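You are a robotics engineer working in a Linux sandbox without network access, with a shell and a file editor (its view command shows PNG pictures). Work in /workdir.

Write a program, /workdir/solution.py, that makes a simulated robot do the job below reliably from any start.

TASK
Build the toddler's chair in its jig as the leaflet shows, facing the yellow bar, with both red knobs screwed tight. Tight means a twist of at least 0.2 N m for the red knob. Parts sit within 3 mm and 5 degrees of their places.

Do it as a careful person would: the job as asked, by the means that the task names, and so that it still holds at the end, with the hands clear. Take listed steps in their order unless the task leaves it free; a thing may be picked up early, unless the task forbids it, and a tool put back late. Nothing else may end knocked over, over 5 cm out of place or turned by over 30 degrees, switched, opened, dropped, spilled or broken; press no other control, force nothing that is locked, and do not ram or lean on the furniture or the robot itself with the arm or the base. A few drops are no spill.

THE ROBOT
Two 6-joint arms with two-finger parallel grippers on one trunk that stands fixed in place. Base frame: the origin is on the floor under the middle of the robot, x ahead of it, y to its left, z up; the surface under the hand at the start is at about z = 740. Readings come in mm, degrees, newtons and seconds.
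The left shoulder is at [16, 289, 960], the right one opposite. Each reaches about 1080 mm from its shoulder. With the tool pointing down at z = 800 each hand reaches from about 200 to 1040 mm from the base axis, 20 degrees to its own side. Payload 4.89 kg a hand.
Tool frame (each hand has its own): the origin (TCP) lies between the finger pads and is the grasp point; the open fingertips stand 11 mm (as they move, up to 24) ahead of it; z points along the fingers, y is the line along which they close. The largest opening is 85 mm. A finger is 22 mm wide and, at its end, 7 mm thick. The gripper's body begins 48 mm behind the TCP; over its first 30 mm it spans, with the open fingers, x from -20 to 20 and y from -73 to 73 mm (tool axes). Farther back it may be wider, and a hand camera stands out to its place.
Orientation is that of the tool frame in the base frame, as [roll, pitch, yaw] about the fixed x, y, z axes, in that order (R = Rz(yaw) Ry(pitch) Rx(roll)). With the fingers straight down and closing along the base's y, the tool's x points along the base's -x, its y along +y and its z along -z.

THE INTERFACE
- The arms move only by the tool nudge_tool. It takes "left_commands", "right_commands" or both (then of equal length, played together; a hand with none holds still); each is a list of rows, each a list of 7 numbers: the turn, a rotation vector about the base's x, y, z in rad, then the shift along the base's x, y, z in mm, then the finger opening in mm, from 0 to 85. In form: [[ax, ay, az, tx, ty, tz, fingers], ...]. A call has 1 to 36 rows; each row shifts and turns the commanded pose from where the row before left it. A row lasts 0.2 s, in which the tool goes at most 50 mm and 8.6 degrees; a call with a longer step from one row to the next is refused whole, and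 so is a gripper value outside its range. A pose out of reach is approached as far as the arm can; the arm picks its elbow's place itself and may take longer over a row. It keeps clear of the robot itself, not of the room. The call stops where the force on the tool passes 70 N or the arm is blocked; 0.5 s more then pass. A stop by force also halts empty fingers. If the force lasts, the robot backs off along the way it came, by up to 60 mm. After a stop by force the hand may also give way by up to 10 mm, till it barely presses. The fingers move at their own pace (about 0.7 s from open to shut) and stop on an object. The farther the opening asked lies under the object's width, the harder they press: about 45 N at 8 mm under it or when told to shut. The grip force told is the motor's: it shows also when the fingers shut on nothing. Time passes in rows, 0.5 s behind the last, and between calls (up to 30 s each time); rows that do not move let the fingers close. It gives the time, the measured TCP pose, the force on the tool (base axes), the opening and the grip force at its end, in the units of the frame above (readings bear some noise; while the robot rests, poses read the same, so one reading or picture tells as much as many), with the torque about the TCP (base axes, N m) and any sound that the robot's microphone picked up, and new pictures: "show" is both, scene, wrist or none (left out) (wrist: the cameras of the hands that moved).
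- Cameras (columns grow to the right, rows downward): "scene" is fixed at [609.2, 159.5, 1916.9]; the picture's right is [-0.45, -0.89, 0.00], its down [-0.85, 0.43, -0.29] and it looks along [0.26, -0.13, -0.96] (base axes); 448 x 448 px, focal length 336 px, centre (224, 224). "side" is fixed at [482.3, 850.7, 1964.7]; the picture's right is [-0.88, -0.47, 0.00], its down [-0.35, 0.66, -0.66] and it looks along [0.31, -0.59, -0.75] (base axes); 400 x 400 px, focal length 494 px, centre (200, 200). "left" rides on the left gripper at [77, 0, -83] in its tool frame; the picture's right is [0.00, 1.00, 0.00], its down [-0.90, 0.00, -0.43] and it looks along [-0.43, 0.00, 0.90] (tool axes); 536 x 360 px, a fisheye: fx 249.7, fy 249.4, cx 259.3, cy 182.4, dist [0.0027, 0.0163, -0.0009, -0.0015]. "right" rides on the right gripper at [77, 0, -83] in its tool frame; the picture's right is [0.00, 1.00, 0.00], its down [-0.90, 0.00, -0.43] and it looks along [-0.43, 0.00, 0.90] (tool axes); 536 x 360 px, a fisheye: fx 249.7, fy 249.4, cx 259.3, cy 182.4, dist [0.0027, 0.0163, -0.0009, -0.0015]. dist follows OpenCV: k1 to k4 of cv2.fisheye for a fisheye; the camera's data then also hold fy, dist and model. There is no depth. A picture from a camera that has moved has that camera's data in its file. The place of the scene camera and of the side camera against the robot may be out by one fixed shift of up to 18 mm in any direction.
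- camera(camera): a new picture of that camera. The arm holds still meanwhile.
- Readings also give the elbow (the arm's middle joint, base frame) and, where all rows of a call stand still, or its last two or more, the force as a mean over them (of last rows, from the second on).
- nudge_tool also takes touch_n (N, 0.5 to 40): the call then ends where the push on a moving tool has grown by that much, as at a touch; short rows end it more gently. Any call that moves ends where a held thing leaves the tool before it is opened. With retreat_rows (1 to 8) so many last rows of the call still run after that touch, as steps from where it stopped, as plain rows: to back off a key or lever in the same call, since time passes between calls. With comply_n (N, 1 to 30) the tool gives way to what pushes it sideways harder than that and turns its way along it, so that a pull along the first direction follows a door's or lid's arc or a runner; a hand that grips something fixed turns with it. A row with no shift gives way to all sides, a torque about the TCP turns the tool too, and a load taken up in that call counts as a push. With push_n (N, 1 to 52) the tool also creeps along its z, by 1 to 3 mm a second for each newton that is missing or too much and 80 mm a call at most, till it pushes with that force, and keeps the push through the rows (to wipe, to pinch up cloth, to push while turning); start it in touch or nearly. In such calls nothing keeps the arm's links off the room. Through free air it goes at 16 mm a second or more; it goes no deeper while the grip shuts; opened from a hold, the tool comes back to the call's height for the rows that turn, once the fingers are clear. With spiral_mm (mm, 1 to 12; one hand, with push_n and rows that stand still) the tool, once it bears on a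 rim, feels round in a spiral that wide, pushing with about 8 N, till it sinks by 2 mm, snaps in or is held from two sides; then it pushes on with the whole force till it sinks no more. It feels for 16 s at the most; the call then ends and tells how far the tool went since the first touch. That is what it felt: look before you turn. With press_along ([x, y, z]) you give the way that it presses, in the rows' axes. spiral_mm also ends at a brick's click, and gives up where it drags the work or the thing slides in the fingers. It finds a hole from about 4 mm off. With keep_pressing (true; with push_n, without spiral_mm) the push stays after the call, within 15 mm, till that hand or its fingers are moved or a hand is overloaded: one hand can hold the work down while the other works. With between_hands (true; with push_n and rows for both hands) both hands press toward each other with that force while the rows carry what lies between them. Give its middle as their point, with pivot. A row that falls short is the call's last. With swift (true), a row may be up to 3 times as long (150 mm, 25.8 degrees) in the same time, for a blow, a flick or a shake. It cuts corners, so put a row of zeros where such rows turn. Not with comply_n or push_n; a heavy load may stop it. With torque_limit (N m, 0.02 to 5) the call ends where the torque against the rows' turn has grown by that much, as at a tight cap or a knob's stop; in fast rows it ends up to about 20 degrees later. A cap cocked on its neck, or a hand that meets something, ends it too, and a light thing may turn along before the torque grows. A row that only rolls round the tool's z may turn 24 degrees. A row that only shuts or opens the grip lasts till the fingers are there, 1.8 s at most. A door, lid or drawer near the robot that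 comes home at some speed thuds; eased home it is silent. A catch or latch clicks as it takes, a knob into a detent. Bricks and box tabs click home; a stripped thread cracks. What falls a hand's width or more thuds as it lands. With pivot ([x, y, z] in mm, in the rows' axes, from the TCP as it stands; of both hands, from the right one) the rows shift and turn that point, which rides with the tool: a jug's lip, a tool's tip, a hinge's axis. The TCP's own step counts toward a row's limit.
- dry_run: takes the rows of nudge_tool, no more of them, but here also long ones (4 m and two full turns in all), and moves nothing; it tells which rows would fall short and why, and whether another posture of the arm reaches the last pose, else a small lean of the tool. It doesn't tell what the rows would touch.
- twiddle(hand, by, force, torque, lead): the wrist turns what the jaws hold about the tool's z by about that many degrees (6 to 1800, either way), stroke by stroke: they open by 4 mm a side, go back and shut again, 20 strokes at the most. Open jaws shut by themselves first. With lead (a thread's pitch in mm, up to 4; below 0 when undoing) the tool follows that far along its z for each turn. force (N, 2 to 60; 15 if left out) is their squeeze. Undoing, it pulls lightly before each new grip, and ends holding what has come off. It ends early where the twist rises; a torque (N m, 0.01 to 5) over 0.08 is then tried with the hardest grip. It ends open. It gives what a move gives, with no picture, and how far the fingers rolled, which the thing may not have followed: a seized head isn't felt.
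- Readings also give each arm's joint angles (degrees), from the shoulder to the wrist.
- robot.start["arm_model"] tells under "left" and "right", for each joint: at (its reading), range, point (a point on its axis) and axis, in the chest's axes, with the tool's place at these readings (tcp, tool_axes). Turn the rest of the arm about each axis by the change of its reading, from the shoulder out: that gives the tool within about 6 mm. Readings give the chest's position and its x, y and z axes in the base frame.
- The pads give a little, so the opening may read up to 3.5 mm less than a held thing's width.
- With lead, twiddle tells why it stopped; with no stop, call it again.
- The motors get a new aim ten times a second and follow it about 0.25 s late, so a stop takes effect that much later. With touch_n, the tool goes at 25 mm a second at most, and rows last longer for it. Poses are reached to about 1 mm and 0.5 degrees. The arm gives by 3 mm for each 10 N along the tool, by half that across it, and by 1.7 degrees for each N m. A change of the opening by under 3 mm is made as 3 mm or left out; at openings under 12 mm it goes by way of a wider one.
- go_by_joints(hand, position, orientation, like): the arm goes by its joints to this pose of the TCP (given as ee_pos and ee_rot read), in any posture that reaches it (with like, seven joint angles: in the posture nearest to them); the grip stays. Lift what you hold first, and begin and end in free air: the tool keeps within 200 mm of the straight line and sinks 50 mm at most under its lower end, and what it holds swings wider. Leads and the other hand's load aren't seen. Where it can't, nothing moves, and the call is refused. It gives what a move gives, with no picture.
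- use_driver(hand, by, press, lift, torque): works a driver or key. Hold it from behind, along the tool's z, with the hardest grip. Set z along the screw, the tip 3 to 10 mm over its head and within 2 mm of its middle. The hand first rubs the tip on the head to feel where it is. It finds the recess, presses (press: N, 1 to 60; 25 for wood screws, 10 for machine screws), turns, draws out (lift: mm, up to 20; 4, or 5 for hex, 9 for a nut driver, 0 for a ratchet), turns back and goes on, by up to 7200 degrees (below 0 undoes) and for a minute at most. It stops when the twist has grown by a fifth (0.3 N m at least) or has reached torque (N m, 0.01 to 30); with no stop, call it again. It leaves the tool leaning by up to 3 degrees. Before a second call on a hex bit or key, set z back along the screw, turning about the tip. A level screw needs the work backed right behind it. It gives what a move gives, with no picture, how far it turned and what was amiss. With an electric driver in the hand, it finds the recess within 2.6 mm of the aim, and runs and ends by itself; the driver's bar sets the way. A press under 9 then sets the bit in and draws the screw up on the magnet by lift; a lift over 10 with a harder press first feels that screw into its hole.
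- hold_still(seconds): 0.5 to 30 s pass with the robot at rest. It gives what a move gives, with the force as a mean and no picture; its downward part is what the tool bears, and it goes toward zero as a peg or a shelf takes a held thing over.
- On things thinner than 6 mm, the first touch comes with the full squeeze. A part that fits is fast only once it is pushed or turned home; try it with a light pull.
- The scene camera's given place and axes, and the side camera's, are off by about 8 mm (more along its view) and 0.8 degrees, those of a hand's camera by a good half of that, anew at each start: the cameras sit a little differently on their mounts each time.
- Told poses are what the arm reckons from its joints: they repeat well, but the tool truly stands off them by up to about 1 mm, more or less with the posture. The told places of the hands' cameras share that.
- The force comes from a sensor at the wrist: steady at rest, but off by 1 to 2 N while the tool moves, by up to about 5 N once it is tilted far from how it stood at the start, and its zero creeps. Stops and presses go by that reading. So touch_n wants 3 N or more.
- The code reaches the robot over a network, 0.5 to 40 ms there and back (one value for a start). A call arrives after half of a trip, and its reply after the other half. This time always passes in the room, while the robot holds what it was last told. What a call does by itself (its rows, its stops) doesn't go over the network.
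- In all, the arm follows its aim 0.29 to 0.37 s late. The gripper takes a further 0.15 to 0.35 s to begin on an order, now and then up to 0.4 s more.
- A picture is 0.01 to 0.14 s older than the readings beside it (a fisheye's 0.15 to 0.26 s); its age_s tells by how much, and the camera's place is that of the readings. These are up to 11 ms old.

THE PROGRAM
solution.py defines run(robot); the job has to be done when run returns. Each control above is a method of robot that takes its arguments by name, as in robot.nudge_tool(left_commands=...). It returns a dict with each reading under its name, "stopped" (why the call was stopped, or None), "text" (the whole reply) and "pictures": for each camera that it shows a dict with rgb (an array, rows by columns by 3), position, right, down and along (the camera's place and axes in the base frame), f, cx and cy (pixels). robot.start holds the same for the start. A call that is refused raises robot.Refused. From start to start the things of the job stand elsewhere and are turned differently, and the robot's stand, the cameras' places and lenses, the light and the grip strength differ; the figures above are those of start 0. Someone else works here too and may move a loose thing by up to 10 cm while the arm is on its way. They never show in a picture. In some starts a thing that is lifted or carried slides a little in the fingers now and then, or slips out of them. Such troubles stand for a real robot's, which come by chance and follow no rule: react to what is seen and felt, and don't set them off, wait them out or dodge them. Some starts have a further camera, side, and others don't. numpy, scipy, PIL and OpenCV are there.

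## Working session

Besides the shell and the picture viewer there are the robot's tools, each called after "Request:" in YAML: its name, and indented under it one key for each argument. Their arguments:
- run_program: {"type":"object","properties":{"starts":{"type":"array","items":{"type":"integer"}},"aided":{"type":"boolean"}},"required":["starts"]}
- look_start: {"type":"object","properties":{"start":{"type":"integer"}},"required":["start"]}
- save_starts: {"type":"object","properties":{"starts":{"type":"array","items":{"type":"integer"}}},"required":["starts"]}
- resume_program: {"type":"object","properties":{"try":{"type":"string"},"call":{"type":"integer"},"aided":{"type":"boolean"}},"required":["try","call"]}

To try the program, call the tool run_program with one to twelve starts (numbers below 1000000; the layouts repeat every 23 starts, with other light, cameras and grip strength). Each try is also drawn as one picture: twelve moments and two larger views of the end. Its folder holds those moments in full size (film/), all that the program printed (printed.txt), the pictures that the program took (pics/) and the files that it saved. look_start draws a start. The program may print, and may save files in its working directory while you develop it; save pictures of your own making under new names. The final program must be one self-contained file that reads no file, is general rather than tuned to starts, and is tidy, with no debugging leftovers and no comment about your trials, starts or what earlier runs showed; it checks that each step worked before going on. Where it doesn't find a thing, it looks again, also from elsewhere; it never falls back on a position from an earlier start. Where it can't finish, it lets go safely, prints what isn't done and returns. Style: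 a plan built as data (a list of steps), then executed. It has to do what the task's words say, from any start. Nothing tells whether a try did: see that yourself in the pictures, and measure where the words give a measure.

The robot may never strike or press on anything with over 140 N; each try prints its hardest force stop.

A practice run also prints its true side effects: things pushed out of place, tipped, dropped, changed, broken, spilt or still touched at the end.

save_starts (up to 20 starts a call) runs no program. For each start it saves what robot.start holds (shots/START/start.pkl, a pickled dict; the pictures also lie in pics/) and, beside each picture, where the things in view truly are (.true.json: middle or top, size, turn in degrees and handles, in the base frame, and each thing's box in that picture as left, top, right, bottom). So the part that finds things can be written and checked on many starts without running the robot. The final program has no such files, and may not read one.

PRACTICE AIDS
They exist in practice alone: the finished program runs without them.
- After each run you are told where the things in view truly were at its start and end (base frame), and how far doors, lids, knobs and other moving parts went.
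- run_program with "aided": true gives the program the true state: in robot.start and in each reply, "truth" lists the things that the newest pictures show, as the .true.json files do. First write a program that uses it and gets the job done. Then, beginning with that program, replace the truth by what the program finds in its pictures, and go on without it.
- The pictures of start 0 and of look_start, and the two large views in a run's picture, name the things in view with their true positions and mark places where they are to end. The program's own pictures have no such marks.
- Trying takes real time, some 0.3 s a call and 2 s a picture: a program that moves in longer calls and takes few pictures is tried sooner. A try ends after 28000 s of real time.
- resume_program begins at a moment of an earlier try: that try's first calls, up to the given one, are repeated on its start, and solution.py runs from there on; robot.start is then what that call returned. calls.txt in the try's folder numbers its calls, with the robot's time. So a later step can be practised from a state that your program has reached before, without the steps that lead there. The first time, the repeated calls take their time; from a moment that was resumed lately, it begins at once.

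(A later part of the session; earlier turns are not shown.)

```bash
cd /workdir && diff src_030/g_plan.py src/g_plan.py; diff src_030/i_job.py src/i_job.py; cat src/h_cell.py; cat src/b_parts.py
```

```text
145c145
<     """How one hand takes a part at a pose, where it brings it, and the transfer that holds it out to that hand."""
---
>     """By which hand and grasp a part is taken, from which way the hand comes, and where it brings the part."""
147,148c147,148
<     def __init__(self, hand, part, pose, grasps, index, way, goal, score, source=None):
<         self.hand, self.part, self.pose, self.grasps, self.way = hand, part, pose, grasps, way
---
>     def __init__(self, hand, part, grasps, index, way, goal, score):
>         self.hand, self.part, self.grasps, self.row, self.way = hand, part, grasps, index[0], way
150c150
<         self.row, self.goal, self.score, self.source = index[0], goal, score, source
---
>         self.goal, self.score = goal, score
161c161
<     """All ways to take a part where it lies, or where a source holds it out."""
---
>     """All ways to take a part where it lies."""
163,170c163,165
<     def __init__(self, part, things, source=None):
<         self.part, self.things, self.source, self.takings = part, without(things, part), source, {}
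<         self.rooms = {hand: Room(hand, self.things) for hand in HANDS}
<         self.pose, self.taking_rooms = part.pose, {} if is_pinned(part, self.things) else self.rooms
<         if source:
<             taker, tool = other(source.hand), source.goal @ source.hold
<             room = Room(taker, self.things, [tool, tool @ shift(z=-STANDOFF)], source.grasps.opening)
<             self.pose, self.taking_rooms = source.goal, {taker: room}
---
>     def __init__(self, part, things):
>         self.part, self.pose, self.takings, others = part, part.pose, {}, without(things, part)
>         self.rooms = {} if is_pinned(part, others) else {hand: Room(hand, others) for hand in HANDS}
173,174c168
<         return [(hand, grasps) for grasps in grasps_of(self.part.kind) for hand in self.taking_rooms
<                 if grasps.style in styles]
---
>         return [(hand, grasps) for grasps in grasps_of(self.part.kind) for hand in self.rooms if grasps.style in styles]
190c184
<             ease, ways = self.taking_rooms[hand].access(self.pose @ grasps.entries, grasps, Thing(self.part.kind, self.pose))
---
>             ease, ways = self.rooms[hand].access(self.pose @ grasps.entries, grasps, self.part)
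210c204
<         return Transfer(hand, self.part, self.pose, grasps, (rows[n], a), ways[n, a], spun, scores.max(), self.source)
---
>         return Transfer(hand, self.part, grasps, (rows[n], a), ways[n, a], spun, scores.max())
214,215c208
<         choices = self.choices("plain") if self.source else self.choices("plain", "scoop")
<         return best_of(self.by(hand, grasps, goal, rise) for hand, grasps in choices if grasps.fits)
---
>         return best_of(self.by(hand, grasps, goal, rise) for hand, grasps in self.choices("plain", "scoop") if grasps.fits)
223,250c216,220
<     def easiest(self):
<         """The easiest way to take the part, with no goal."""
<         return best_of(Transfer(hand, self.part, self.pose, grasps, (rows[0], ease[0].argmax()), ways[0, ease[0].argmax()],
<                                 None, ease[0].max())
<                        for hand, grasps in self.choices("plain", "scoop", "rough", "skewed")
<                        for rows, ease, ways in [self.taking(hand, grasps)] if len(rows))
< 
<     def offers(self):
<         """Transfers, picked at random, that hold the part out over the table towards the other hand."""
<         rng, middle = np.random.default_rng(0), self.part.shape.body.middle
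<         choices = [choice for choice in self.choices("plain", "scoop") if len(self.taking(*choice)[0])]
<         for _ in range(1500 if choices else 0):
<             hand, grasps = choices[rng.integers(len(choices))]
<             rows, ease, ways = self.taking(hand, grasps)
<             n = int(len(rows) * rng.random() ** 2)
<             index, attitude = (rows[n], ease[n].argmax()), rng.uniform((0, 20, -180), (110, 110, 180))
<             shown = tool_pose((0, 0, 0), attitude[0] * (-1 if hand == "left" else 1), *attitude[1:]) @ inverse(grasps.poses[index])
<             shown = moved(shown, rng.uniform((670, -250, 930), (760, 250, 1120)) - apply(shown, middle))
<             tools = shown @ grasps.poses[index] @ np.array([shift(), shift(z=-STANDOFF)])
<             load = Thing(self.part.kind, inverse(grasps.poses[index]))
<             if self.rooms[hand].clearances(tools, grasps.opening, load, spare=30).min() >= MARGIN:
<                 yield Transfer(hand, self.part, self.pose, grasps, index, ways[n, index[1]], shown, ease[n].max())
< 
<     def by_both_hands(self, goal, rise):
<         """A transfer to a place for which one hand passes the part to the other, or None."""
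<         onward = (Transfers(self.part, self.things, offer).to_place(goal, rise) for offer in self.offers())
<         found = itertools.islice(filter(None, itertools.islice(onward, 250)), 12)
<         return max(found, key=lambda transfer: transfer.score + transfer.source.score, default=None)
---
>     def singly(self):
>         """Each way to take the part, in its easiest turn and with no goal."""
>         return [Transfer(hand, self.part, grasps, (row, ease.argmax()), ways[ease.argmax()], None, ease.max())
>                 for hand, grasps in self.choices("plain", "scoop", "rough", "skewed")
>                 for row, ease, ways in zip(*self.taking(hand, grasps))]
285a256,272
> def stand_rests(things):
>     """The seat's poses on its stand, the usual one first, each with the hands and grasps that can leave it there."""
>     others = [thing for thing in things if thing.kind != "seat"]
>     for quarters in (0, 1, -1, 2):
>         rest = moved(first(things, "stand").pose, 22 * UP) @ turn("z", 90 * quarters)
>         yield rest, {(scoop.hand, scoop.row) for scoop in Transfers(Thing("seat", rest), others).singly()}
> 
> 
> def easiest(part, things):
>     """The easiest way to take a part, or None. The seat is taken only so that it can be put better on its stand."""
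>     transfers = Transfers(part, things).singly()
>     if part.kind != "seat" or not transfers:
>         return best_of(transfers)
>     better = itertools.takewhile(lambda rest: max(gap_between(rest[0], part.pose)) > 6, stand_rests(things))
>     return next(filter(None, (best_of(t for t in transfers if (t.hand, t.row) in scoops) for _, scoops in better)), None)
> 
> 
291c278
<     for tip in tips_for(part) if transfers.easiest() and part.kind != "seat" else ():
---
>     for tip in tips_for(part) if transfers.singly() and part.kind != "seat" else ():
309c296
<         if Transfers(part, without(things, *gone)).easiest():
---
>         if easiest(part, without(things, *gone)):
311c298
<                 if Transfers(part, without(things, *without(gone, spared))).easiest():
---
>                 if easiest(part, without(things, *without(gone, spared))):
347c334
<         taking = Transfers(there, others).easiest()
---
>         taking = easiest(there, others)
24c24
< THREAD_LEAD, THREAD_LENGTH, TIGHT = 1.0, 6.0, 0.28
---
> THREAD_LEAD, THREAD_LENGTH, TIGHT = 1.0, 6.0, 0.2
279,287d278
<     def meet(self, transfer):
<         """Have the other hand hold the part out, and go up to it; returns the pose at which the fingers grip."""
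<         hand, part = transfer.hand, transfer.part
<         self.take(transfer.source)
<         self.travel(part.hand, transfer.pose @ inverse(part.pose))
<         self.travel(hand, moved(transfer.pose @ transfer.entry, STANDOFF * transfer.way), transfer.grasps.opening)
<         pose, view = self.gauge(part, []), self.cell.last_views[hand]
<         return view.tools[hand] @ inverse(view.tool(hand)) @ pose @ transfer.entry
< 
290c281
<         entry = self.meet(transfer) if transfer.source else self.approach(transfer)
---
>         entry = self.approach(transfer)
302c293
<         part.hand, part.pose, self.transfer = hand, inverse(transfer.hold), transfer
---
>         part.hand, part.pose = hand, inverse(transfer.hold)
308,311d298
<         if transfer.source:
<             cell.grip(other(hand), transfer.source.grasps.opening)
<             cell.glide(other(hand), cell.aims[other(hand)] @ shift(z=-STANDOFF), 0.5)
<             return self.park(other(hand))
343c330
<         """Undo a scoop on the seat's stand, with the edge at which it is held to the front."""
---
>         """Undo a scoop on the seat's stand."""
346c333,335
<         rest = moved(first(self.things, "stand").pose, 22 * UP) @ inverse(held_edge(rim))
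---
>         rest = next((rest for rest, ways in stand_rests(self.things) if (hand, index[0]) in ways), None)
>         if rest is None:
>             raise Mishap("the seat cannot be put back")
417c406
<         transfer = Transfers(part, self.things).easiest()
---
>         transfer = easiest(part, self.things)
439c428
<                         or Transfers(part, later).easiest() or not self.fetch(part)):
---
>                         or easiest(part, later) or not self.fetch(part)):
444,450c433,435
<         goal, parts = self.goal(place), self.loose(place.kind)
<         for _ in range(4):
<             options = [Transfers(part, self.things) for part in parts]
<             transfer = best_of(option.to_place(goal, place.rise) for option in options)
<             if transfer is None and any(self.stage(part, place, self.things) for part in parts):
<                 continue
<             transfer = transfer or best_of(option.by_both_hands(goal, place.rise) for option in options)
---
>         parts, remedies = self.loose(place.kind), (lambda part: self.stage(part, place, self.things), self.fetch, self.clear_round)
>         for _ in range(5):
>             transfer = best_of(Transfers(part, self.things).to_place(self.goal(place), place.rise) for part in parts)
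453c438
<             if not any(remedy(part) for remedy in (self.fetch, self.clear_round) for part in parts):
---
>             if not any(remedy(part) for remedy in remedies for part in parts):
507a493,494
>             if distance > 40:
>                 raise Mishap(f"the {part.kind} sits far off in the fingers")
588c575,578
<         """Turn a knob stroke by stroke, in small steps near the end of its thread, till it is tight."""
---
>         """Turn a knob stroke by stroke, in small steps near the end of its thread, till it is tight.
> 
>         The twist has to pass the mark by a margin, which shrinks where the fingers keep slipping round the knob.
>         """
610c600
<             return cell.torque_about(hand, knob.pose[:3, 3])
---
>             return cell.twist_about(hand, knob.pose[:3, 3])
612c602
<         idle = [swing([station]) for station in stations[::-1]][::-1]
---
>         idle, margin = [swing([station]) for station in stations[::-1]][::-1], 0.08
618c608
<             pace = len(stations) - 1 if (knob.pose - seated)[2, 3] > 1.3 else 1
---
>             pace, peak = len(stations) - 1 if (knob.pose - seated)[2, 3] > 1.3 else 1, 0.0
620,621c610,611
<                 held = swing(stations[k + 1 - pace:k + 1], THREAD_LEAD)
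<                 if held - idle[k] > TIGHT:
---
>                 peak = max(peak, swing(stations[k + 1 - pace:k + 1], THREAD_LEAD) - idle[k])
>                 if peak > TIGHT + margin:
622a613,614
>             readings = 5 if pace == 1 else 1
>             held = cell.twist_about(hand, knob.pose[:3, 3], readings)
625,626c617,618
<             idle[k] = cell.torque_about(hand, knob.pose[:3, 3])
<             if pace == 1 and held - idle[k] > TIGHT:
---
>             idle[k] = cell.twist_about(hand, knob.pose[:3, 3], readings)
>             if pace == 1 and held - idle[k] > TIGHT + margin:
629a622,623
>             if peak > TIGHT:
>                 margin = max(margin - 0.01, 0.02)


# ---------------------------------------------------------------------------
# The robot: readings, moves and pictures
# ---------------------------------------------------------------------------

class Mishap(Exception):
    """Something did not go as planned."""


class Cell:
    def __init__(self, robot):
        self.robot, self.reply = robot, robot.start
        self.aims = {hand: self.tool(hand) for hand in HANDS}
        self.openings = {hand: min(85.0, self.gap(hand)) for hand in HANDS}
        self.cameras, self.last_views, self.heard_a_fall = {hand: Camera() for hand in HANDS}, {}, False

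    def listen(self, reply):
        self.heard_a_fall |= "thud" in str(reply.get("heard"))
        return reply

    def tool(self, hand):
        axes = Rotation.from_euler("xyz", self.reply[hand + "_ee_rot"], degrees=True).as_matrix()
        return frame(self.reply[hand + "_ee_pos"], axes)

    def gap(self, hand):
        return max(0.0, self.reply[hand + "_finger_gap"])

    def twist_about(self, hand, point, readings=1):
        """The torque on the tool about the upright axis through a point, as the mean of so many readings."""
        replies = [self.reply, *(self.robot.hold_still(seconds=0.5) for _ in range(readings - 1))]
        force, torque = (np.mean([reply[hand + name] for reply in replies], 0) for name in ("_contact_force", "_ft_torque"))
        return torque[2] + np.cross(self.tool(hand)[:3, 3] - point, force)[2] / 1000

    def play(self, hand, poses, **options):
        """Send the tool through the poses, one a row; returns why it stopped early, if it did."""
        for start in range(0, len(poses), 36):
            chunk = poses[start:start + 36]
            rows = [[*rotation_between(a, b).tolist(), *(b - a)[:3, 3].tolist(), float(self.openings[hand])]
                    for a, b in zip([self.aims[hand], *chunk], chunk)]
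            try:
                self.reply = self.listen(self.robot.nudge_tool(**{hand + "_commands": rows}, **options))
            except self.robot.Refused as refusal:
                raise Mishap(f"a move was refused: {refusal}") from refusal
            distance, angle = gap_between(self.tool(hand), chunk[-1])
            stopped = self.reply["stopped"] or (distance > 12 or angle > 5) and "the arm fell short"
            self.aims[hand] = self.tool(hand) if stopped else chunk[-1]
            if stopped and "left the tool" in stopped:
                raise Mishap("the part slipped out of the fingers")
            if stopped:
                return stopped
        return None

    def settle(self, hand):
        """Count further moves from where the tool truly stands; it has to be in free air."""
        self.aims[hand] = self.tool(hand)

    def glide(self, hand, goal, pace=1.0):
        """Go straight to the goal through free air, starting and ending gently."""
        distance, angle = gap_between(self.aims[hand], goal)
        count = 1 + math.ceil(max(distance / 30, angle / 5.3) / pace)
        shares = (1 - np.cos(np.linspace(0, math.pi, count + 1)[1:])) / 2
        stopped = self.play(hand, between(self.aims[hand], goal, [*shares, 1]))
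        if stopped:
            raise Mishap(stopped)
        self.settle(hand)

    def follow(self, hand, poses):
        """Go slowly to the first of the poses, and on through the others."""
        self.glide(hand, poses[0], 0.4)
        stopped = self.play(hand, [*poses[1:], poses[-1]])
        if stopped:
            raise Mishap(stopped)

    def feel(self, hand, goal, force, step=1.0):
        """Go slowly towards the goal till a touch of that force; returns how far before the goal that came."""
        touched = self.play(hand, line(self.aims[hand], goal, step, 1.0)[1:], touch_n=force)
        return gap_between(self.tool(hand), goal)[0] if touched else 0.0

    def wait(self):
        """Let all that is falling or rolling come to rest."""
        self.reply, self.heard_a_fall = self.robot.hold_still(seconds=3), False

    def grip(self, hand, opening):
        if opening != self.openings[hand]:
            self.openings[hand] = opening
            self.play(hand, [self.aims[hand]])

    def arms(self, tools):
        return [thing for hand in HANDS for thing in arm_at(hand, tools[hand], self.gap(hand))]

    def look(self, *hands):
        """Views of this moment by the cameras of these hands."""
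        tools, offsets = {hand: self.tool(hand) for hand in HANDS}, {hand: Offset() for hand in HANDS}
        for hand in hands:
            picture = self.listen(self.robot.camera(camera=hand))["pictures"][hand]
            self.last_views[hand] = View(picture, hand, self.cameras[hand], tools, offsets, self.arms(tools))
        if self.heard_a_fall:
            raise Mishap("something was heard to fall")
        return [self.last_views[hand] for hand in hands]


# ---------------------------------------------------------------------------
# The kit. Each part has z up and its origin in the middle of its underside.
# The jig's x points from the yellow bar to the chair's back.
# ---------------------------------------------------------------------------

TABLE_Z = 740.0
LEG_SPOTS = [(70, 85), (70, -85), (-70, 85), (-70, -85)]
BACK_X, POST_Y, SPINDLE_Y = 101.0, (96.0, -96.0), (48.0, 0.0, -48.0)
SEAT_X = 10.0
RACK_SOCKETS = ([("leg", shift(-36, y, 8)) for y in (130, 64, -2, -68)]
                + [("post", shift(36, y, 7)) for y in (130, 64)]
                + [("spindle", shift(36, y, 7)) for y in (-7, -69, -131)])


def bore(diameter, z, at=(0, 0)):
    return rod(diameter, z, at, HOLE)


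SHAPES = {
    "leaflet": Shape([Solid(turn("y", 30) @ shift(1.5, 0, 153), (1.5, 215, 153), WHITE),
                      Solid(turn("y", 30) @ shift(1.3, 0, 153), (1.5, 200, 138), UNKNOWN, edges=False),
                      box((2, 150), 426, (0, 1), WHITE, False)]),
    "jig": Shape([box(200, 236, (0, 26), GREY), box((-116, -100), 120, (0, 28), YELLOW)],
                 [bore(29, (6, 26), at) for at in LEG_SPOTS]),
    "rack": Shape([box((-60, 59), (-160, 156), (0, 22), WHITE), box((-118, -60), (-160, -108), (0, 22), WHITE)]),
    "stand": Shape([box(174, (44, 58), (0, 22), WHITE), box(174, (-58, -44), (0, 22), WHITE),
                    box(60, 88, (0, 3), METAL, False)]),
    "leg": Shape([rod(28, (0, 50)), rod(22, (50, 133.5)), rod(15, (133.5, 149.5))]),
    "side": Shape([box(180, 36, (0, 8)), box((12.5, 90), 36, (8, 16)), box((-90, -12.5), 36, (8, 16))],
                  [bore(23, (0, 16), (x, 0)) for x in (-70, 70)]),
    "cross": Shape([box(226, 24, (8, 16)), box(133, 24, (0, 8)), box((103.5, 113), 24, (0, 8)),
                    box((-113, -103.5), 24, (0, 8))]),
    "seat": Shape([box(220, 232, (0, 16))],
                  [bore(15.5, (0, 16), (x - SEAT_X, y)) for x, y in LEG_SPOTS]
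                  + [bore(10.4, (0, 16), (BACK_X - SEAT_X, y)) for y in SPINDLE_Y]
                  + [Solid(shift(BACK_X - SEAT_X, y, 8), (7.4, 7.4, 8), HOLE) for y in POST_Y]),
    "post": Shape([box(11, 11, (0, 2.5), edges=False), box(14, 14, (2.5, 15)), box(22, 22, (15, 165)),
                   rod(13, (165, 197)), rod(5.5, (197, 211), material=METAL)]),
    "spindle": Shape([rod(6, (0, 180), edges=False), rod(10, (2.5, 177.5)), rod(15.4, (15, 165)),
                      rod(17, (40, 140), edges="sides"), rod(17.8, (65, 115), edges="sides")]),
    "rail": Shape([box(232, 24, (0, 34))],
                  [bore(14, (0, 34), (x, 0)) for x in POST_Y] + [bore(11, (0, 15), (x, 0)) for x in SPINDLE_Y]),
    "knob": Shape([rod(19, (0, 3), material=RED), rod(27, (3, 18), material=RED),
                   rod(21, (18, 21.5), material=RED), rod(15, (21.5, 25), material=RED)], [bore(14, (0, 3))]),
}
KIT = {"seat": 1, "leg": 4, "post": 2, "spindle": 3, "side": 2, "cross": 1, "rail": 1, "knob": 2}
PEGS, BARS = ("leg", "post", "spindle"), ("side", "cross", "rail")
SYMMETRY = {"leg": 24, "side": 2, "cross": 2, "seat": 1, "spindle": 24, "post": 4, "rail": 2, "knob": 24}

# The attitudes in which each part can rest, the usual one first.
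TIPS = {kind: [turn("x", angle) for angle in angles] for kind, angles in {
    "leg": (0, 92), "post": (0, 90), "spindle": (0, 90), "side": (0, 180, 90), "cross": (0, 180, 90),
    "rail": (0, 90, 180), "seat": (0,), "knob": (0, 180, 139, 90)}.items()}


def materials_of(kind):
    material = SHAPES[kind].solids[0].material
    return (WHITE, WOOD) if material == WHITE else (material,)


@functools.lru_cache(maxsize=None)
def spins(kind):
    """The turns about its z that leave a part as it is."""
    return np.array([turn("z", 360 * k / SYMMETRY[kind]) for k in range(SYMMETRY[kind])])


def misplacement(kind, pose, goal):
    """Distance and angle by which a part is off a goal, whichever of its like turns it has."""
    middle = frame(SHAPES[kind].body.middle)
    is_round = SYMMETRY[kind] > 4
    angle = lean(inverse(goal) @ pose) if is_round else min(gap_between(pose, goal @ spin)[1] for spin in spins(kind))
    return gap_between(pose @ middle, goal @ middle)[0], angle


def pad_tip(opening):
    """How far the fingertips stand ahead of the TCP."""
    return math.sqrt(57.15 ** 2 - (opening / 2 - 5.3) ** 2) - 32.6


def link(start, end, width, side):
    """A gripper link between two (y, z) points of the tool frame."""
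    (y0, z0), (y1, z1) = start, end
    slope = math.degrees(math.atan2(z1 - z0, side * (y1 - y0)))
    pose = shift(0, side * (y0 + y1) / 2, (z0 + z1) / 2) @ turn("x", slope)
    return Solid(pose, (width / 2, math.hypot(y1 - y0, z1 - z0) / 2 + 4, 6.5), ROBOT)


@functools.lru_cache(maxsize=None)
def gripper_shape(opening):
    """The gripper with its camera, in the tool frame."""
    y, tip = opening / 2, pad_tip(opening)
    heel, openings = tip - 37.5, (0, 25, 40, 85)
    knuckle = np.interp(opening, openings, (56, 61, 62.5, 63)), -np.interp(opening, openings, (67, 74, 78, 90))
    solids = [box(36, 44, (-70, -48), ROBOT), box(40, 86, (-105, -64), ROBOT), rod(76, (-200, -104), material=ROBOT),
              box((-57, -30), 34, (-125, -83), ROBOT),
              Solid(shift(82, 0, -100) @ turn("y", -25), (14, 17, 13), ROBOT),
              Solid(shift(53, 0, -118) @ turn("y", -25), (18, 12, 5), ROBOT)]
    for side in (-1, 1):
        solids += [box(22, (side * y, side * (y + 7)), (heel, tip), ROBOT),
                   box(20, (side * (y + 7), side * (y + 13)), (heel, tip - 6), ROBOT),
                   link((y + 7, heel - 4), (y + 27, heel - 12), 29, side),
                   link((y + 27, heel - 12), knuckle, 29, side), link((y + 7, heel - 7), (13, -85), 40, side)]
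    return Shape(solids)
```

```bash
cd /workdir && cp -r src src_031 && cat ed.py && cat hooks.py && cat mkres.py && cat t/p5.py && cat t/h2.py && cat inject.py
```

```text
def sub(p,*pairs):
    p='/workdir/'+p; s=open(p).read()
    for a,b in pairs:
        assert s.count(a)==1,(p,a,s.count(a))
        s=s.replace(a,b)
    open(p,'w').write(s)
def cut(p,a,b,new):
    p='/workdir/'+p; s=open(p).read(); i=s.index(a); j=s.index(b,i) if b else len(s); open(p,'w').write(s[:i]+new+s[j:])
def rep(name,a,b): sub('src/%s.py'%name,(a,b))
def span(name,a,b,new): cut('src/%s.py'%name,a,b,new)


# ---- development hooks ----
import pickle, time, traceback
_LOG = open("log.txt", "w"); _N = [0]; _T0 = time.time()
np.set_printoptions(suppress=True, linewidth=200, precision=2)
def say(*a):
    _LOG.write(" ".join(str(x) for x in a) + "\n"); _LOG.flush()
def pstr(P): return "%s rpy%s" % (P[:3, 3].round(1), Rotation.from_matrix(P[:3, :3]).as_euler("xyz", degrees=True).round(1))
def _wrap(cls, name, after=None, before=None):
    f = getattr(cls, name)
    def g(self, *a, **k):
        if before: before(self, *a, **k)
        r = f(self, *a, **k)
        if after: after(self, r, *a, **k)
        return r
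    setattr(cls, name, g)
def _play(self, r, hand, poses, **k):
    L = self.reply; _N[0] += -(-len(poses) // 36)
    say("    #%d %.0fs" % (_N[0], L["time"]), hand[0], len(poses), k or "", pstr(self.tool(hand)), "dev", (self.tool(hand) - poses[-1])[:3, 3].round(1), np.degrees(rotation_between(poses[-1], self.tool(hand))).round(2), "F", L[hand + "_contact_force"], "T", L[hand + "_ft_torque"], "g", L[hand + "_finger_gap"], (r or "")[:90], L.get("heard", ""))
_wrap(Cell, "play", _play)
_JOB = []
def _look(self, views, *hands):
    _N[0] += len(hands); job = _JOB[0]; _TRUTH.append(self.reply.get("truth", []))
    state = dict(things=[(t.kind, t.pose.copy(), t.hand, None if t.kind in SHAPES else [(s.pose, s.half, s.material) for s in t.shape.solids]) for t in job.things],
                 built={PLACES.index(p): job.things.index(t) for p, t in job.built.items()},
                 cams={h: (c.pose, c.table_colour) for h, c in self.cameras.items()},
                 reply={k: v for k, v in self.reply.items() if k not in ("pictures", "text")},
                 pictures={v.hand: v.picture for v in views})
    pickle.dump(state, open("look%04d.pkl" % _N[0], "wb"))
    say("    look%04d" % _N[0], hands)
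_wrap(Cell, "look", _look)
_wrap(Job, "__init__", lambda self, r, robot: _JOB.append(self))
_support = support
_LAST = []
def support(edges, thing):
    r = _support(edges, thing); _LAST[:] = (_LAST + ["%.2f/%d" % r])[-2:]; return r
_wrap(Job, "gauge", lambda self, r, part, marks: say("  gauge", part.kind, "%.2f" % _SHARE[0], "vs home", pstr(inverse(self.home(min((p for p in PLACES if p.kind == part.kind), key=lambda p: gap_between(self.home(p), r)[0]))) @ r), "hold", pstr(part.pose)))
_relocate = relocate; _SHARE = [0]
def relocate(views, thing, *a):
    before = thing.pose; _SHARE[0] = _relocate(views, thing, *a)
    if not thing.hand: say("  sight", thing.kind, "%.2f" % _SHARE[0], (thing.pose - before)[:3, 3].round(1), _truth(thing))
    return _SHARE[0]
_NAMES = {'turned chair leg':'leg','bored side stretcher':'side','notched cross stretcher':'cross','bored chair seat':'seat','square back post':'post','round back spindle':'spindle','thick top rail':'rail','red knob':'knob'}
_TRUTH = []
def _truth(part):
    middle = pivot_of(part)[:3, 3]
    seen = [t for truth in _TRUTH[:-14:-1] for t in truth if _NAMES.get(t["name"]) == part.kind]
    if not seen: return "no truth"
    t = min(seen, key=lambda t: np.linalg.norm(t["centre"] - middle) // 15)
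    return "true %s tilt %d err %s lean %d" % (t["centre"], t["tilt"], (middle - t["centre"]).round(0), lean(part.pose))
_wrap(Job, "inspect", lambda self, r, part: say("  INSPECTED", part.kind, part in self.things, pstr(part.pose), _truth(part)))
_wrap(Job, "put_away", None, lambda self, part: say("  put_away", part.kind))
_wrap(Job, "confirm", lambda self, r, views, thing, sp, least: say("  confirm", thing.kind, r, _LAST[-1], pstr(thing.pose)))
_wrap(Job, "search", lambda self, r, kind, views, known: say("  search", kind, r and pstr(r.pose), r and _truth(r)))
_find = find
def find(kind, poses, *a):
    r = _find(kind, poses, *a); say("  find", kind, len(poses), "%.2f" % r[1], r[0] and pstr(r[0].pose)); return r
_wrap(Cell, "wait", lambda self, r: _N.__setitem__(0, _N[0] + 1))
_route = Room.route
def route(self, start, goal, opening, load=None, persist=True):
    t = time.process_time(); r = _route(self, start, goal, opening, load, persist); t = time.process_time() - t
    if t > 3 or (r is None and persist): say("  route %.0fs" % t, r and len(r), pstr(start), pstr(goal))
    return r
Room.route = route
_wrap(Job, "take", None, lambda self, t: say("  take", t.part.kind, t.hand, t.grasps.style, "score %.1f" % t.score, pstr(t.part.pose), "way", t.way, "goal", t.goal is not None and pstr(t.goal)))
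_wrap(Job, "insert", lambda self, r, *a: say("  insert", r))
_is_at = Job.is_at
def _at(pose, goal, kind):
    r = _is_at(pose, goal, kind)
    if gap_between(pose, goal)[0] < 30: say("  is_at", r, _LAST[-1], pstr(inverse(goal) @ pose)); return r
Job.is_at = staticmethod(_at)
_wrap(Job, "watch", lambda self, r, *a: say("  watching"))
def _step(step):
    def action(job, *a):
        if not (a and a[0] in (job.tight if "tighten" in step.name else job.built)): say("STEP", step.name, "call", _N[0], "real %.0f cpu %.0f" % (time.time() - _T0, time.process_time()), "cams", [pstr(c.pose) for c in job.cell.cameras.values()])
        try: return step.action(job, *a)
        except Mishap as m: say("MISHAP", m); raise
        except Exception: say("CRASH", traceback.format_exc()); raise
    return Step(step.name, action, step.arguments)
PLAN[:] = [_step(s) for s in PLAN]
def _twist(self, r, hand, point, readings=1):
    _N[0] += readings - 1
    if readings > 1: say("  TWIST %.3f" % r)
_wrap(Cell, "twist_about", _twist)
# mkres.py run_dir call [extra...]: build a program that resumes with the state logged at that look
import sys,glob,pickle,base64,subprocess
d,call=sys.argv[1],int(sys.argv[2])
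f=[f for f in sorted(glob.glob(f'runs/{d}/look*.pkl')) if int(f[-8:-4])<=call][-1]
st=pickle.load(open(f,'rb')); st={k:st[k] for k in('things','built','cams')}; st['call']=call
open('/workdir/v/res.py','w').write(open('resume.py').read().replace('@@',base64.b64encode(pickle.dumps(st,2)).decode()))
subprocess.run(['python','build.py','hooks.py','v/res.py',*sys.argv[3:]]); print(f,len(st['built']))
from lib import *
import sys
def ts(P):
    z=P[:3,2]; return 'az%d t%d'%(math.degrees(math.atan2(z[1],z[0])),math.degrees(math.acos(min(1,-z[2]))))
def ps(P): return '(%d,%d,%d)'%(*P[:2,3],heading(P))
class Dry(Job):
    def __init__(s,things): s.things,s.built,s.tight,s.out=things,{},set(),[]
    def take(s,t):
        s.last=t
    def set_down(s,p,spot,h=0): s.out.append('[%s%s>%s%s%s]'%(p.kind,ps(p.pose),s.last.hand[0],{'rough':'~','skewed':'/'}.get(s.last.grasps.style,''),ps(spot))); p.pose=spot
    def drag(s,p):
        r=dragging(p,s.things); s.out.append('[DRAG %s%s %s]'%(p.kind,ps(p.pose),r and (r[0][0],r[2].round())))
        if r: p.pose=moved(p.pose,r[2])
        return bool(r)
    def put_away(s,p): s.out.append('PUTAWAY'); raise Mishap('x')
if __name__=='__main__':
  for s in map(int,sys.argv[1:]):
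    j=Dry(true_scene(s)); t=time.time(); j.lay_out()
    try:
      for place in PLACES:
        b=j.transfer_to(place); j.take(b); k=place.kind
        j.out.append(b.hand[0] if k not in BARS+('seat',) else '%s:%s%.1f(%d)'%(k[:2],b.hand[0],b.score,b.hold[0,3]))
        b.part.pose=j.home(place); j.built[place]=b.part
    except Mishap as m: j.out.append('FAIL %s'%m)
    print(s,' '.join(j.out),'%.0fs'%(time.time()-t),flush=True)
from lib import *
import sys
from p5 import Dry
import solution
def bb(self,goal,rise): j.out.append('NEEDS-HANDOVER'); return None
Transfers.by_both_hands=bb
kind=sys.argv[1]; rng=np.random.default_rng(int(sys.argv[2]))
def put_away(s,p):
    s.out.append('PUTAWAY')
    if p.kind=='seat': p.pose=next(r for r,w in stand_rests(s.things) if (s.last.hand,s.last.row) in w); s.out.append('%s%d>%d'%(s.last.hand[0],s.last.row,heading(p.pose))); return
    hand,turns=s.last.hand,spins(p.kind); room=Room(hand,without(s.things,p))
    for height,tip in itertools.product((0,7,14,21,35),tips_for(p)):
        for spot in itertools.islice(staging_spots(p.kind,tip,s.things),30):
            raised=Thing(p.kind,moved(spot,height*UP))
            ease=room.access(raised.pose@turns@s.last.hold,s.last.grasps,raised,2*HOVER)[0]
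            if np.isfinite(ease).any(): p.pose=spot@turns[ease.argmax()]; return
    raise Mishap('no place')
Dry.put_away=put_away
for n in range(int(sys.argv[3])):
    j=Dry(true_scene(int(rng.integers(20)))); t=time.time()
    for place in PLACES:
        if place.kind==kind: break
        p=j.loose(place.kind)[0]; p.pose=j.home(place); j.built[place]=p
    for p in j.loose(kind)[1:]: j.things.remove(p)
    part=j.loose(kind)[0]; jy=first(j.things,'jig').pose[1,3]
    if kind=='seat' and j.loose('rail'): j.things.remove(j.loose('rail')[0])
    sol=Solids([(x,x.pose) for x in j.things if x is not part and x.kind!='table'])
    for _ in range(3000):
        k=rng.integers(len(TIPS[kind])); floor=TABLE_Z
        xy=rng.uniform((600,jy-450),(1020,jy+450))
        if kind=='seat':
            if rng.random()<.5: floor+=22; xy=rng.uniform((730,jy+240),(850,jy+340))
            else: xy=rng.uniform((620,jy+130),(1000,jy+520))
        P=frame((*xy,0))@turn('z',rng.uniform(0,360) if kind!='seat' else rng.normal(0,25))@resting(kind,TIPS[kind][k],floor)
        if sol.clearances(part.shape.body,moved(P,1.5*UP)[None],5)[0]>0.5: break
    part.pose=P
    try: b=j.transfer_to(place); r='ok '+b.hand
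    except Mishap as m: r='FAIL'
    print(kind,k,(P[:3,3]-(0,jy,0)).round(),round(heading(P)),r,j.out,round(time.time()-t),flush=True)


# ---- drop injection ----
_ODDS = dict(leg=0.06, side=0.1, cross=0.25, seat=0.6, spindle=0.2, post=0.25, rail=0.35, knob=0.4)
_DUE, _RNG, _DROPS = [None], [], [0]
def _arm(self, r, t):
    if not _RNG: _RNG.append(np.random.default_rng(int(np.asarray(self.cell.robot.start["pictures"]["left"]["rgb"], np.int64).sum())))
    _DUE[0] = None
    if _RNG[0].random() < _ODDS[t.part.kind] * (0.3 if self.surveys > 1 and _DROPS[-1] == t.part.kind else 1) and _DROPS[0] < 4 and t.goal is not None:
        _DUE[0] = _RNG[0].uniform(0.2, 20 if t.part.kind == "seat" else 8)
_wrap(Job, "take", None, lambda self, t: _arm(self, None, t))
_wrap(Job, "release", None, lambda self, part: _DUE.__setitem__(0, None))
_plain_play = Cell.play
def _dropping(self, hand, poses, **options):
    load = _JOB[0].load(hand)
    if load and _DUE[0] is not None and not options and len(poses) > 1 and self.openings[hand] == 0:
        row = int(_DUE[0] / 0.2)
        _DUE[0] -= 0.2 * len(poses) + 0.5
        if _DUE[0] < 0.5:
            _DUE[0] = None; _DROPS[0] += 1; _DROPS.append(load.kind)
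            row = min(max(row, 0), len(poses) - 1); chunk = list(poses[:row + 4]) + [poses[min(row + 3, len(poses) - 1)]] * 3
            wide = self.gap(hand) + 12
            rows = [[*rotation_between(a, b).tolist(), *(b - a)[:3, 3].tolist(), float(wide if k >= row else 0)] for k, (a, b) in enumerate(zip([self.aims[hand], *chunk], chunk))]
            for k in range(0, len(rows), 36):
                self.reply = self.robot.nudge_tool(**{hand + "_commands": rows[k:k + 36]}); _N[0] += 1
            self.aims[hand] = self.tool(hand)
            say("DROP", load.kind, "from", pstr(self.tool(hand) @ load.pose), "jig", first(_JOB[0].things, "jig").pose[:2, 3].round())
            self.wait()
            _plain_play(self, hand, [self.aims[hand]])
            raise Mishap("the part slipped out of the fingers")
    return _plain_play(self, hand, poses, **options)
Cell.play = _dropping
```

```bash
cd /workdir && cat lib.py && cat lg.sh && ls runs | tail -30 && cat src/e_search.py
```

```text
import glob,pickle,time
for _f in sorted(glob.glob('/workdir/src/[a-y]_*.py')): exec(compile(open(_f).read(),_f,'exec'))
from PIL import Image, ImageDraw
from dev import tile
import scn
def true_scene(s,tr=None): return scn.true_scene(globals(),s,tr)
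def mkview(pic,cam,state,cams,offsets=None):
    tools={h:frame(state[h+'_ee_pos'],Rotation.from_euler('xyz',state[h+'_ee_rot'],degrees=True).as_matrix()) for h in HANDS}
    robot=[Thing('robot',np.eye(4),gripper_shape(round(max(0,state[h+'_finger_gap']))),h) for h in HANDS]+[Thing('robot',np.eye(4),Postures(h,tools[h]).shape()) for h in HANDS]
    return View(pic,cam,cams[cam],tools,offsets or {h:Offset() for h in HANDS},robot)
def loadview(path,cams):
    r=pickle.load(open(path,'rb')); cam=list(r['pictures'])[0]
    return mkview(r['pictures'][cam],cam,r['state'],cams)
def survey(s,run='017'):
    cams={h:Camera() for h in HANDS}
    views=[mkview(*list(r['pictures'].items())[0][::-1],r['state'],cams) for r in pickle.load(open(f'runs/{run}_start{s}/survey.pkl','rb'))]
    return cams,views
def T(kind,x,y,z,yaw=0): return Thing(kind,shift(x,y,z)@turn('z',yaw))
def pstr(P): return '%s rpy%s'%(P[:3,3].round(2),Rotation.from_matrix(P[:3,:3]).as_euler('xyz',degrees=True).round(2))
def overlay(view,edges,sc=2,crop=None,label=''):
    im=Image.fromarray(np.asarray(view.picture['rgb'])); im=im.resize((int(im.width*sc),int(im.height*sc)),Image.BICUBIC); d=ImageDraw.Draw(im)
    for e in edges:
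        if e.view is not view or not len(e.local): continue
        px=(view.project(e.points())+0.5)*sc; m=e.misses()
        for p,mi,w in zip(px,m,e.weight):
            c=(0,0,255) if w<0.05 else (0,255,0) if abs(mi)<0.6 else (255,140,0) if abs(mi)<1.3 else (255,0,0)
            d.rectangle([p[0]-1,p[1]-1,p[0],p[1]],fill=c)
    if crop: im=im.crop([c*sc for c in crop])
    im=im.rotate(180)
    ImageDraw.Draw(im).text((4,4),label,fill=(255,0,255))
    return im
np.set_printoptions(suppress=True,linewidth=170,precision=2)
class _Rob:
    class Refused(Exception): pass
def loadjob(path):
    st=pickle.load(open(path,'rb')); r=_Rob(); r.start=st['reply']; job=Job(r)
    job.things=[Thing(k,p,None if sol is None else Shape([Solid(a,b,c,False,False) for a,b,c in sol]),h) for k,p,h,sol in st['things']]
    job.built={PLACES[i]:job.things[j] for i,j in st['built'].items()}
    for h,(p,c) in st['cams'].items(): job.cell.cameras[h].pose=p; job.cell.cameras[h].table_colour=c
    r.camera=lambda camera:{'pictures':st['pictures']}
    views=job.cell.look(*st['pictures'])
    return job,views
def loadsurvey(run,last):
    """job and the (up to) ten survey views that end with look number last"""
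    fs=sorted(f for f in glob.glob(f'runs/{run}/look*.pkl') if int(f[-8:-4])<=last)[-10:]
    job,_=loadjob(fs[-1]); views=[]
    for f in fs:
        st=pickle.load(open(f,'rb')); job.cell.reply=st['reply']; job.cell.robot.camera=lambda camera:{'pictures':st['pictures']}
        views+=job.cell.look(*st['pictures'])
    return job,views
def crop_about(view,thing,r=90):
    c=view.project(apply(view.pose_of(thing),thing.shape.body.middle)); c=np.clip(c,(r,r),(536-r,360-r)); return [int(c[0]-r),int(c[1]-r),int(c[0]+r),int(c[1]+r)]
def show(views,thing,things,cols=5):
    E=edges_of(views,[thing],things if thing in things else things+[thing])
    for e in E: e.match(2.5)
    tile([overlay(v,E,1.7,crop_about(v,thing)) for v in views],cols)
#!/bin/bash
# lg.sh run_dir pattern before after
grep -n -m${5:-1} -B$3 -A$4 -- "$2" runs/$1/log.txt | sed -E "s/cams.*//; s/offs.*//; s/ +/ /g; s/\[ /[/g; s/ \]/]/g; s/^[0-9]+[-:] ?//; s/\{'touch_n': ([0-9.]+)\}/t\1/; s/; the comm.*//" | cut -c1-${W:-165}
026_start41
026_start42
026_start45
027_start32
028_start36
029_start36
030_start46
030_start47
030_start48
030_start49
030_start50
030_start51
030_start52
030_start53
030_start54
030_start56
030_start58
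030_start60
031_start55
031_start57
031_start59
031_start61
031_start62
031_start63
031_start64
031_start65
031_start66
031_start67
031_start68
031_start79


# ---------------------------------------------------------------------------
# Search: where does a thing lie?
# ---------------------------------------------------------------------------

CELL, VOXEL, FARTHEST = 3.0, 7.0, 1170.0
LEVEL = np.stack(np.meshgrid(np.arange(480, 1230, CELL), np.arange(-780, 780, CELL), [0.0]), -1)[:, :, 0]
SPACE = np.moveaxis(np.mgrid[500:1200:VOXEL, -700:700:VOXEL, TABLE_Z + 1:TABLE_Z + 300:VOXEL], 0, -1)
QUARTER_TURNS = np.array([frame(axes=axes) for axes in Rotation.create_group("O").as_matrix()])
ON_LEVEL, ANYHOW = spreads(20, 20, yaw=8), spreads(10, 10, 10, 10, 10, 10)


def table_colour(views):
    """The colour of the least reddish large area on the table's level."""
    spots = LEVEL[60:-60:4, 50:-40:4] + TABLE_Z * UP
    colours = np.vstack([sample(v.colour, v.project(spots))[v.covers(v.project(spots))] for v in views])
    return np.median(colours[colours[:, 0] < np.percentile(colours[:, 0], 5) + 0.5], 0)


def table_top(views):
    """The table, as far as its colour reaches to the front and to the sides."""
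    pixels = [view.project(LEVEL + TABLE_Z * UP) for view in views]
    ayes = sum(view.looks_like(p, TABLE) * view.covers(p) for view, p in zip(views, pixels))
    votes = sum(1.0 * view.covers(p) for view, p in zip(views, pixels))
    area = cv2.morphologyEx(np.uint8(ayes > 0.55 * votes + 0.2), cv2.MORPH_OPEN, np.ones((7, 7)))
    labels, stats = cv2.connectedComponentsWithStats(area)[1:3]
    x, y, _ = LEVEL[np.isin(labels, 1 + np.flatnonzero(stats[1:, cv2.CC_STAT_AREA] > 2500))].T
    front, sides = np.percentile(x, 0.5) - 2, np.percentile(y, (0.3, 99.7))
    top = box((front, front + 700), sides, (TABLE_Z - 40, TABLE_Z), TABLE, False)
    return Thing("table", np.eye(4), Shape([top]))


def resting(kind, tip, floor):
    """The pose of a thing that rests on a floor, tipped by a rotation, with its middle over the origin."""
    shape = SHAPES[kind]
    middle = apply(tip, shape.body.middle)
    return shift(-middle[0], -middle[1], floor - apply(tip, shape.skin)[:, 2].min()) @ tip


def placings(kind, rest, evidence, count):
    """The likeliest poses of a resting thing, from how its cross-section matches the evidence on a level."""
    shape = SHAPES[kind]
    heights = apply(rest, shape.skin)[:, 2]
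    z = heights.min() + (np.ptp(heights) / 2 if np.ptp(heights) < 50 else 2)
    ayes, votes = evidence.at(LEVEL + z * UP)
    looks, seen = ayes / (votes + 0.1), votes / (votes + 0.1)
    steps = math.ceil((shape.body.radius + 28) / CELL)
    reach = CELL * np.arange(-steps, steps + 1)
    spots = np.stack(np.meshgrid(reach, reach, [z]), -1).reshape(-1, 3)
    yaws = np.arange(0, 360 / SYMMETRY.get(kind, 1) if lean(rest) < 1 else 360, 30 if kind == "knob" else 4)
    scores = []
    for yaw in yaws:
        gaps = Solids([(Thing(kind, rest), turn("z", yaw) @ rest)]).distances(spots).min(0).reshape(len(reach), -1)
        inside, ring = gaps < 1, np.abs(gaps - 10 - 0.6 * (z - heights.min())) < 6
        scores.append(cv2.filter2D(looks - 0.3 * seen, -1, inside / inside.sum(), borderType=cv2.BORDER_CONSTANT)
                      - cv2.filter2D(looks, -1, 0.7 * ring / ring.sum(), borderType=cv2.BORDER_CONSTANT))
    scores, poses = np.array(scores), []
    while len(poses) < count and scores.max() > 0.08:
        k, row, column = np.unravel_index(scores.argmax(), scores.shape)
        poses.append(frame(LEVEL[row, column]) @ turn("z", yaws[k]) @ rest)
        alike = np.minimum(np.abs(yaws - yaws[k]), yaws[-1] - np.abs(yaws - yaws[k])) < 30
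        scores[alike, max(row - 12, 0):row + 13, max(column - 12, 0):column + 13] = 0
    return poses


def tumbled(kind, evidence, count=2):
    """The likeliest poses of a thing that may lie anyhow, bred to fill the room that the evidence leaves for it."""
    shape, rng, found = SHAPES[kind], np.random.default_rng(0), []
    ayes, votes = evidence.at(SPACE.reshape(len(SPACE), -1, 3))
    field = ((ayes - 0.6 * votes) / (votes + 0.7)).reshape(SPACE.shape[:3])
    middle = frame(shape.body.middle)
    core = shape.core[:120] - shape.body.middle

    def scores(poses):
        return map_coordinates(field, ((placed(poses, core) - SPACE[0, 0, 0]) / VOXEL).T, order=1, cval=-0.5).mean(0)

    while count and (field > 0.15).any():
        poses = twist(np.c_[rng.choice(SPACE[field > 0.15], 8000), rng.normal(0, 2, (8000, 3))])
        for scale in np.geomspace(1, 0.04, 16):
            poses = poses[np.argsort(-scores(poses))[:150]]
            steps = rng.normal(0, scale * rng.random((1500, 6)) * spreads(40, 40, 40, 40, 40, 40))
            poses = np.vstack([poses, np.repeat(poses, 10, 0) @ twist(steps)])
        turned = poses[0] @ QUARTER_TURNS
        best = scores(turned).max()
        found += list(turned[scores(turned) > min(0.5 * best, best - 0.1)] @ inverse(middle))
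        near = np.linalg.norm(SPACE - poses[0, :3, 3], axis=3) < shape.body.radius
        field[near], count = np.minimum(field[near], 0), count - 1
    return distinct(kind, found)


def distinct(kind, poses):
    kept = []
    for pose in poses:
        if all(max(misplacement(kind, pose, known)) > 20 for known in kept):
            kept.append(pose)
    return kept


def lookalikes(part, things):
    """The poses in which a part would look much the same from afar, and how far each may be off."""
    middle, size = frame(part.shape.body.middle), np.ptp(part.shape.skin, axis=0)
    if part.kind != "knob":
        turns = QUARTER_TURNS[np.abs(np.abs(QUARTER_TURNS[:, :3, :3]) @ size - size).max(1) < 25]
        return distinct(part.kind, [part.pose, *(part.pose @ middle @ turns @ inverse(middle))]), ANYHOW
    x, y, z = (part.pose @ middle)[:3, 3] + 8 * UP
    floor = max(TABLE_Z, z - Solids([(thing, thing.pose) for thing in things]).cast(np.array([x, y, z]), -UP[None])[0][0])
    poses = [shift(x, y) @ turn("z", yaw) @ resting("knob", tip, floor) for tip in TIPS["knob"] for yaw in range(0, 360, 30)]
    return distinct("knob", [*poses[::12], *poses]), spreads(10, 10, 1.5, yaw=15)


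def find(kind, poses, spread, views, things, evidence, also_free=None):
    """The thing that the views bear out best after fitting it from each of the poses, or None; and how well they do.

    The poses in also_free (owner: spreads) are fitted along with it.
    """
    also_free = also_free or {}
    before = {owner: owner.pose for owner in also_free}
    best = (0.0, None, before)
    for pose in poses:
        thing = Thing(kind, pose)
        edges = fit(views, [thing], {thing: spread, **also_free}, things + [thing], (16, 10, 6, 4, 2.5))
        (share, count), merit = support(edges, thing), merit_of(edges, thing, evidence)
        if merit > best[0] and share > 0.4 and count > 15 and (kind not in KIT or pivot_of(thing)[0, 3] < FARTHEST):
            best = (merit, thing, {owner: owner.pose for owner in also_free})
        for owner in also_free:
            owner.pose = before[owner]
    for owner in also_free:
        owner.pose = best[2][owner]
    return best[1], best[0]
```

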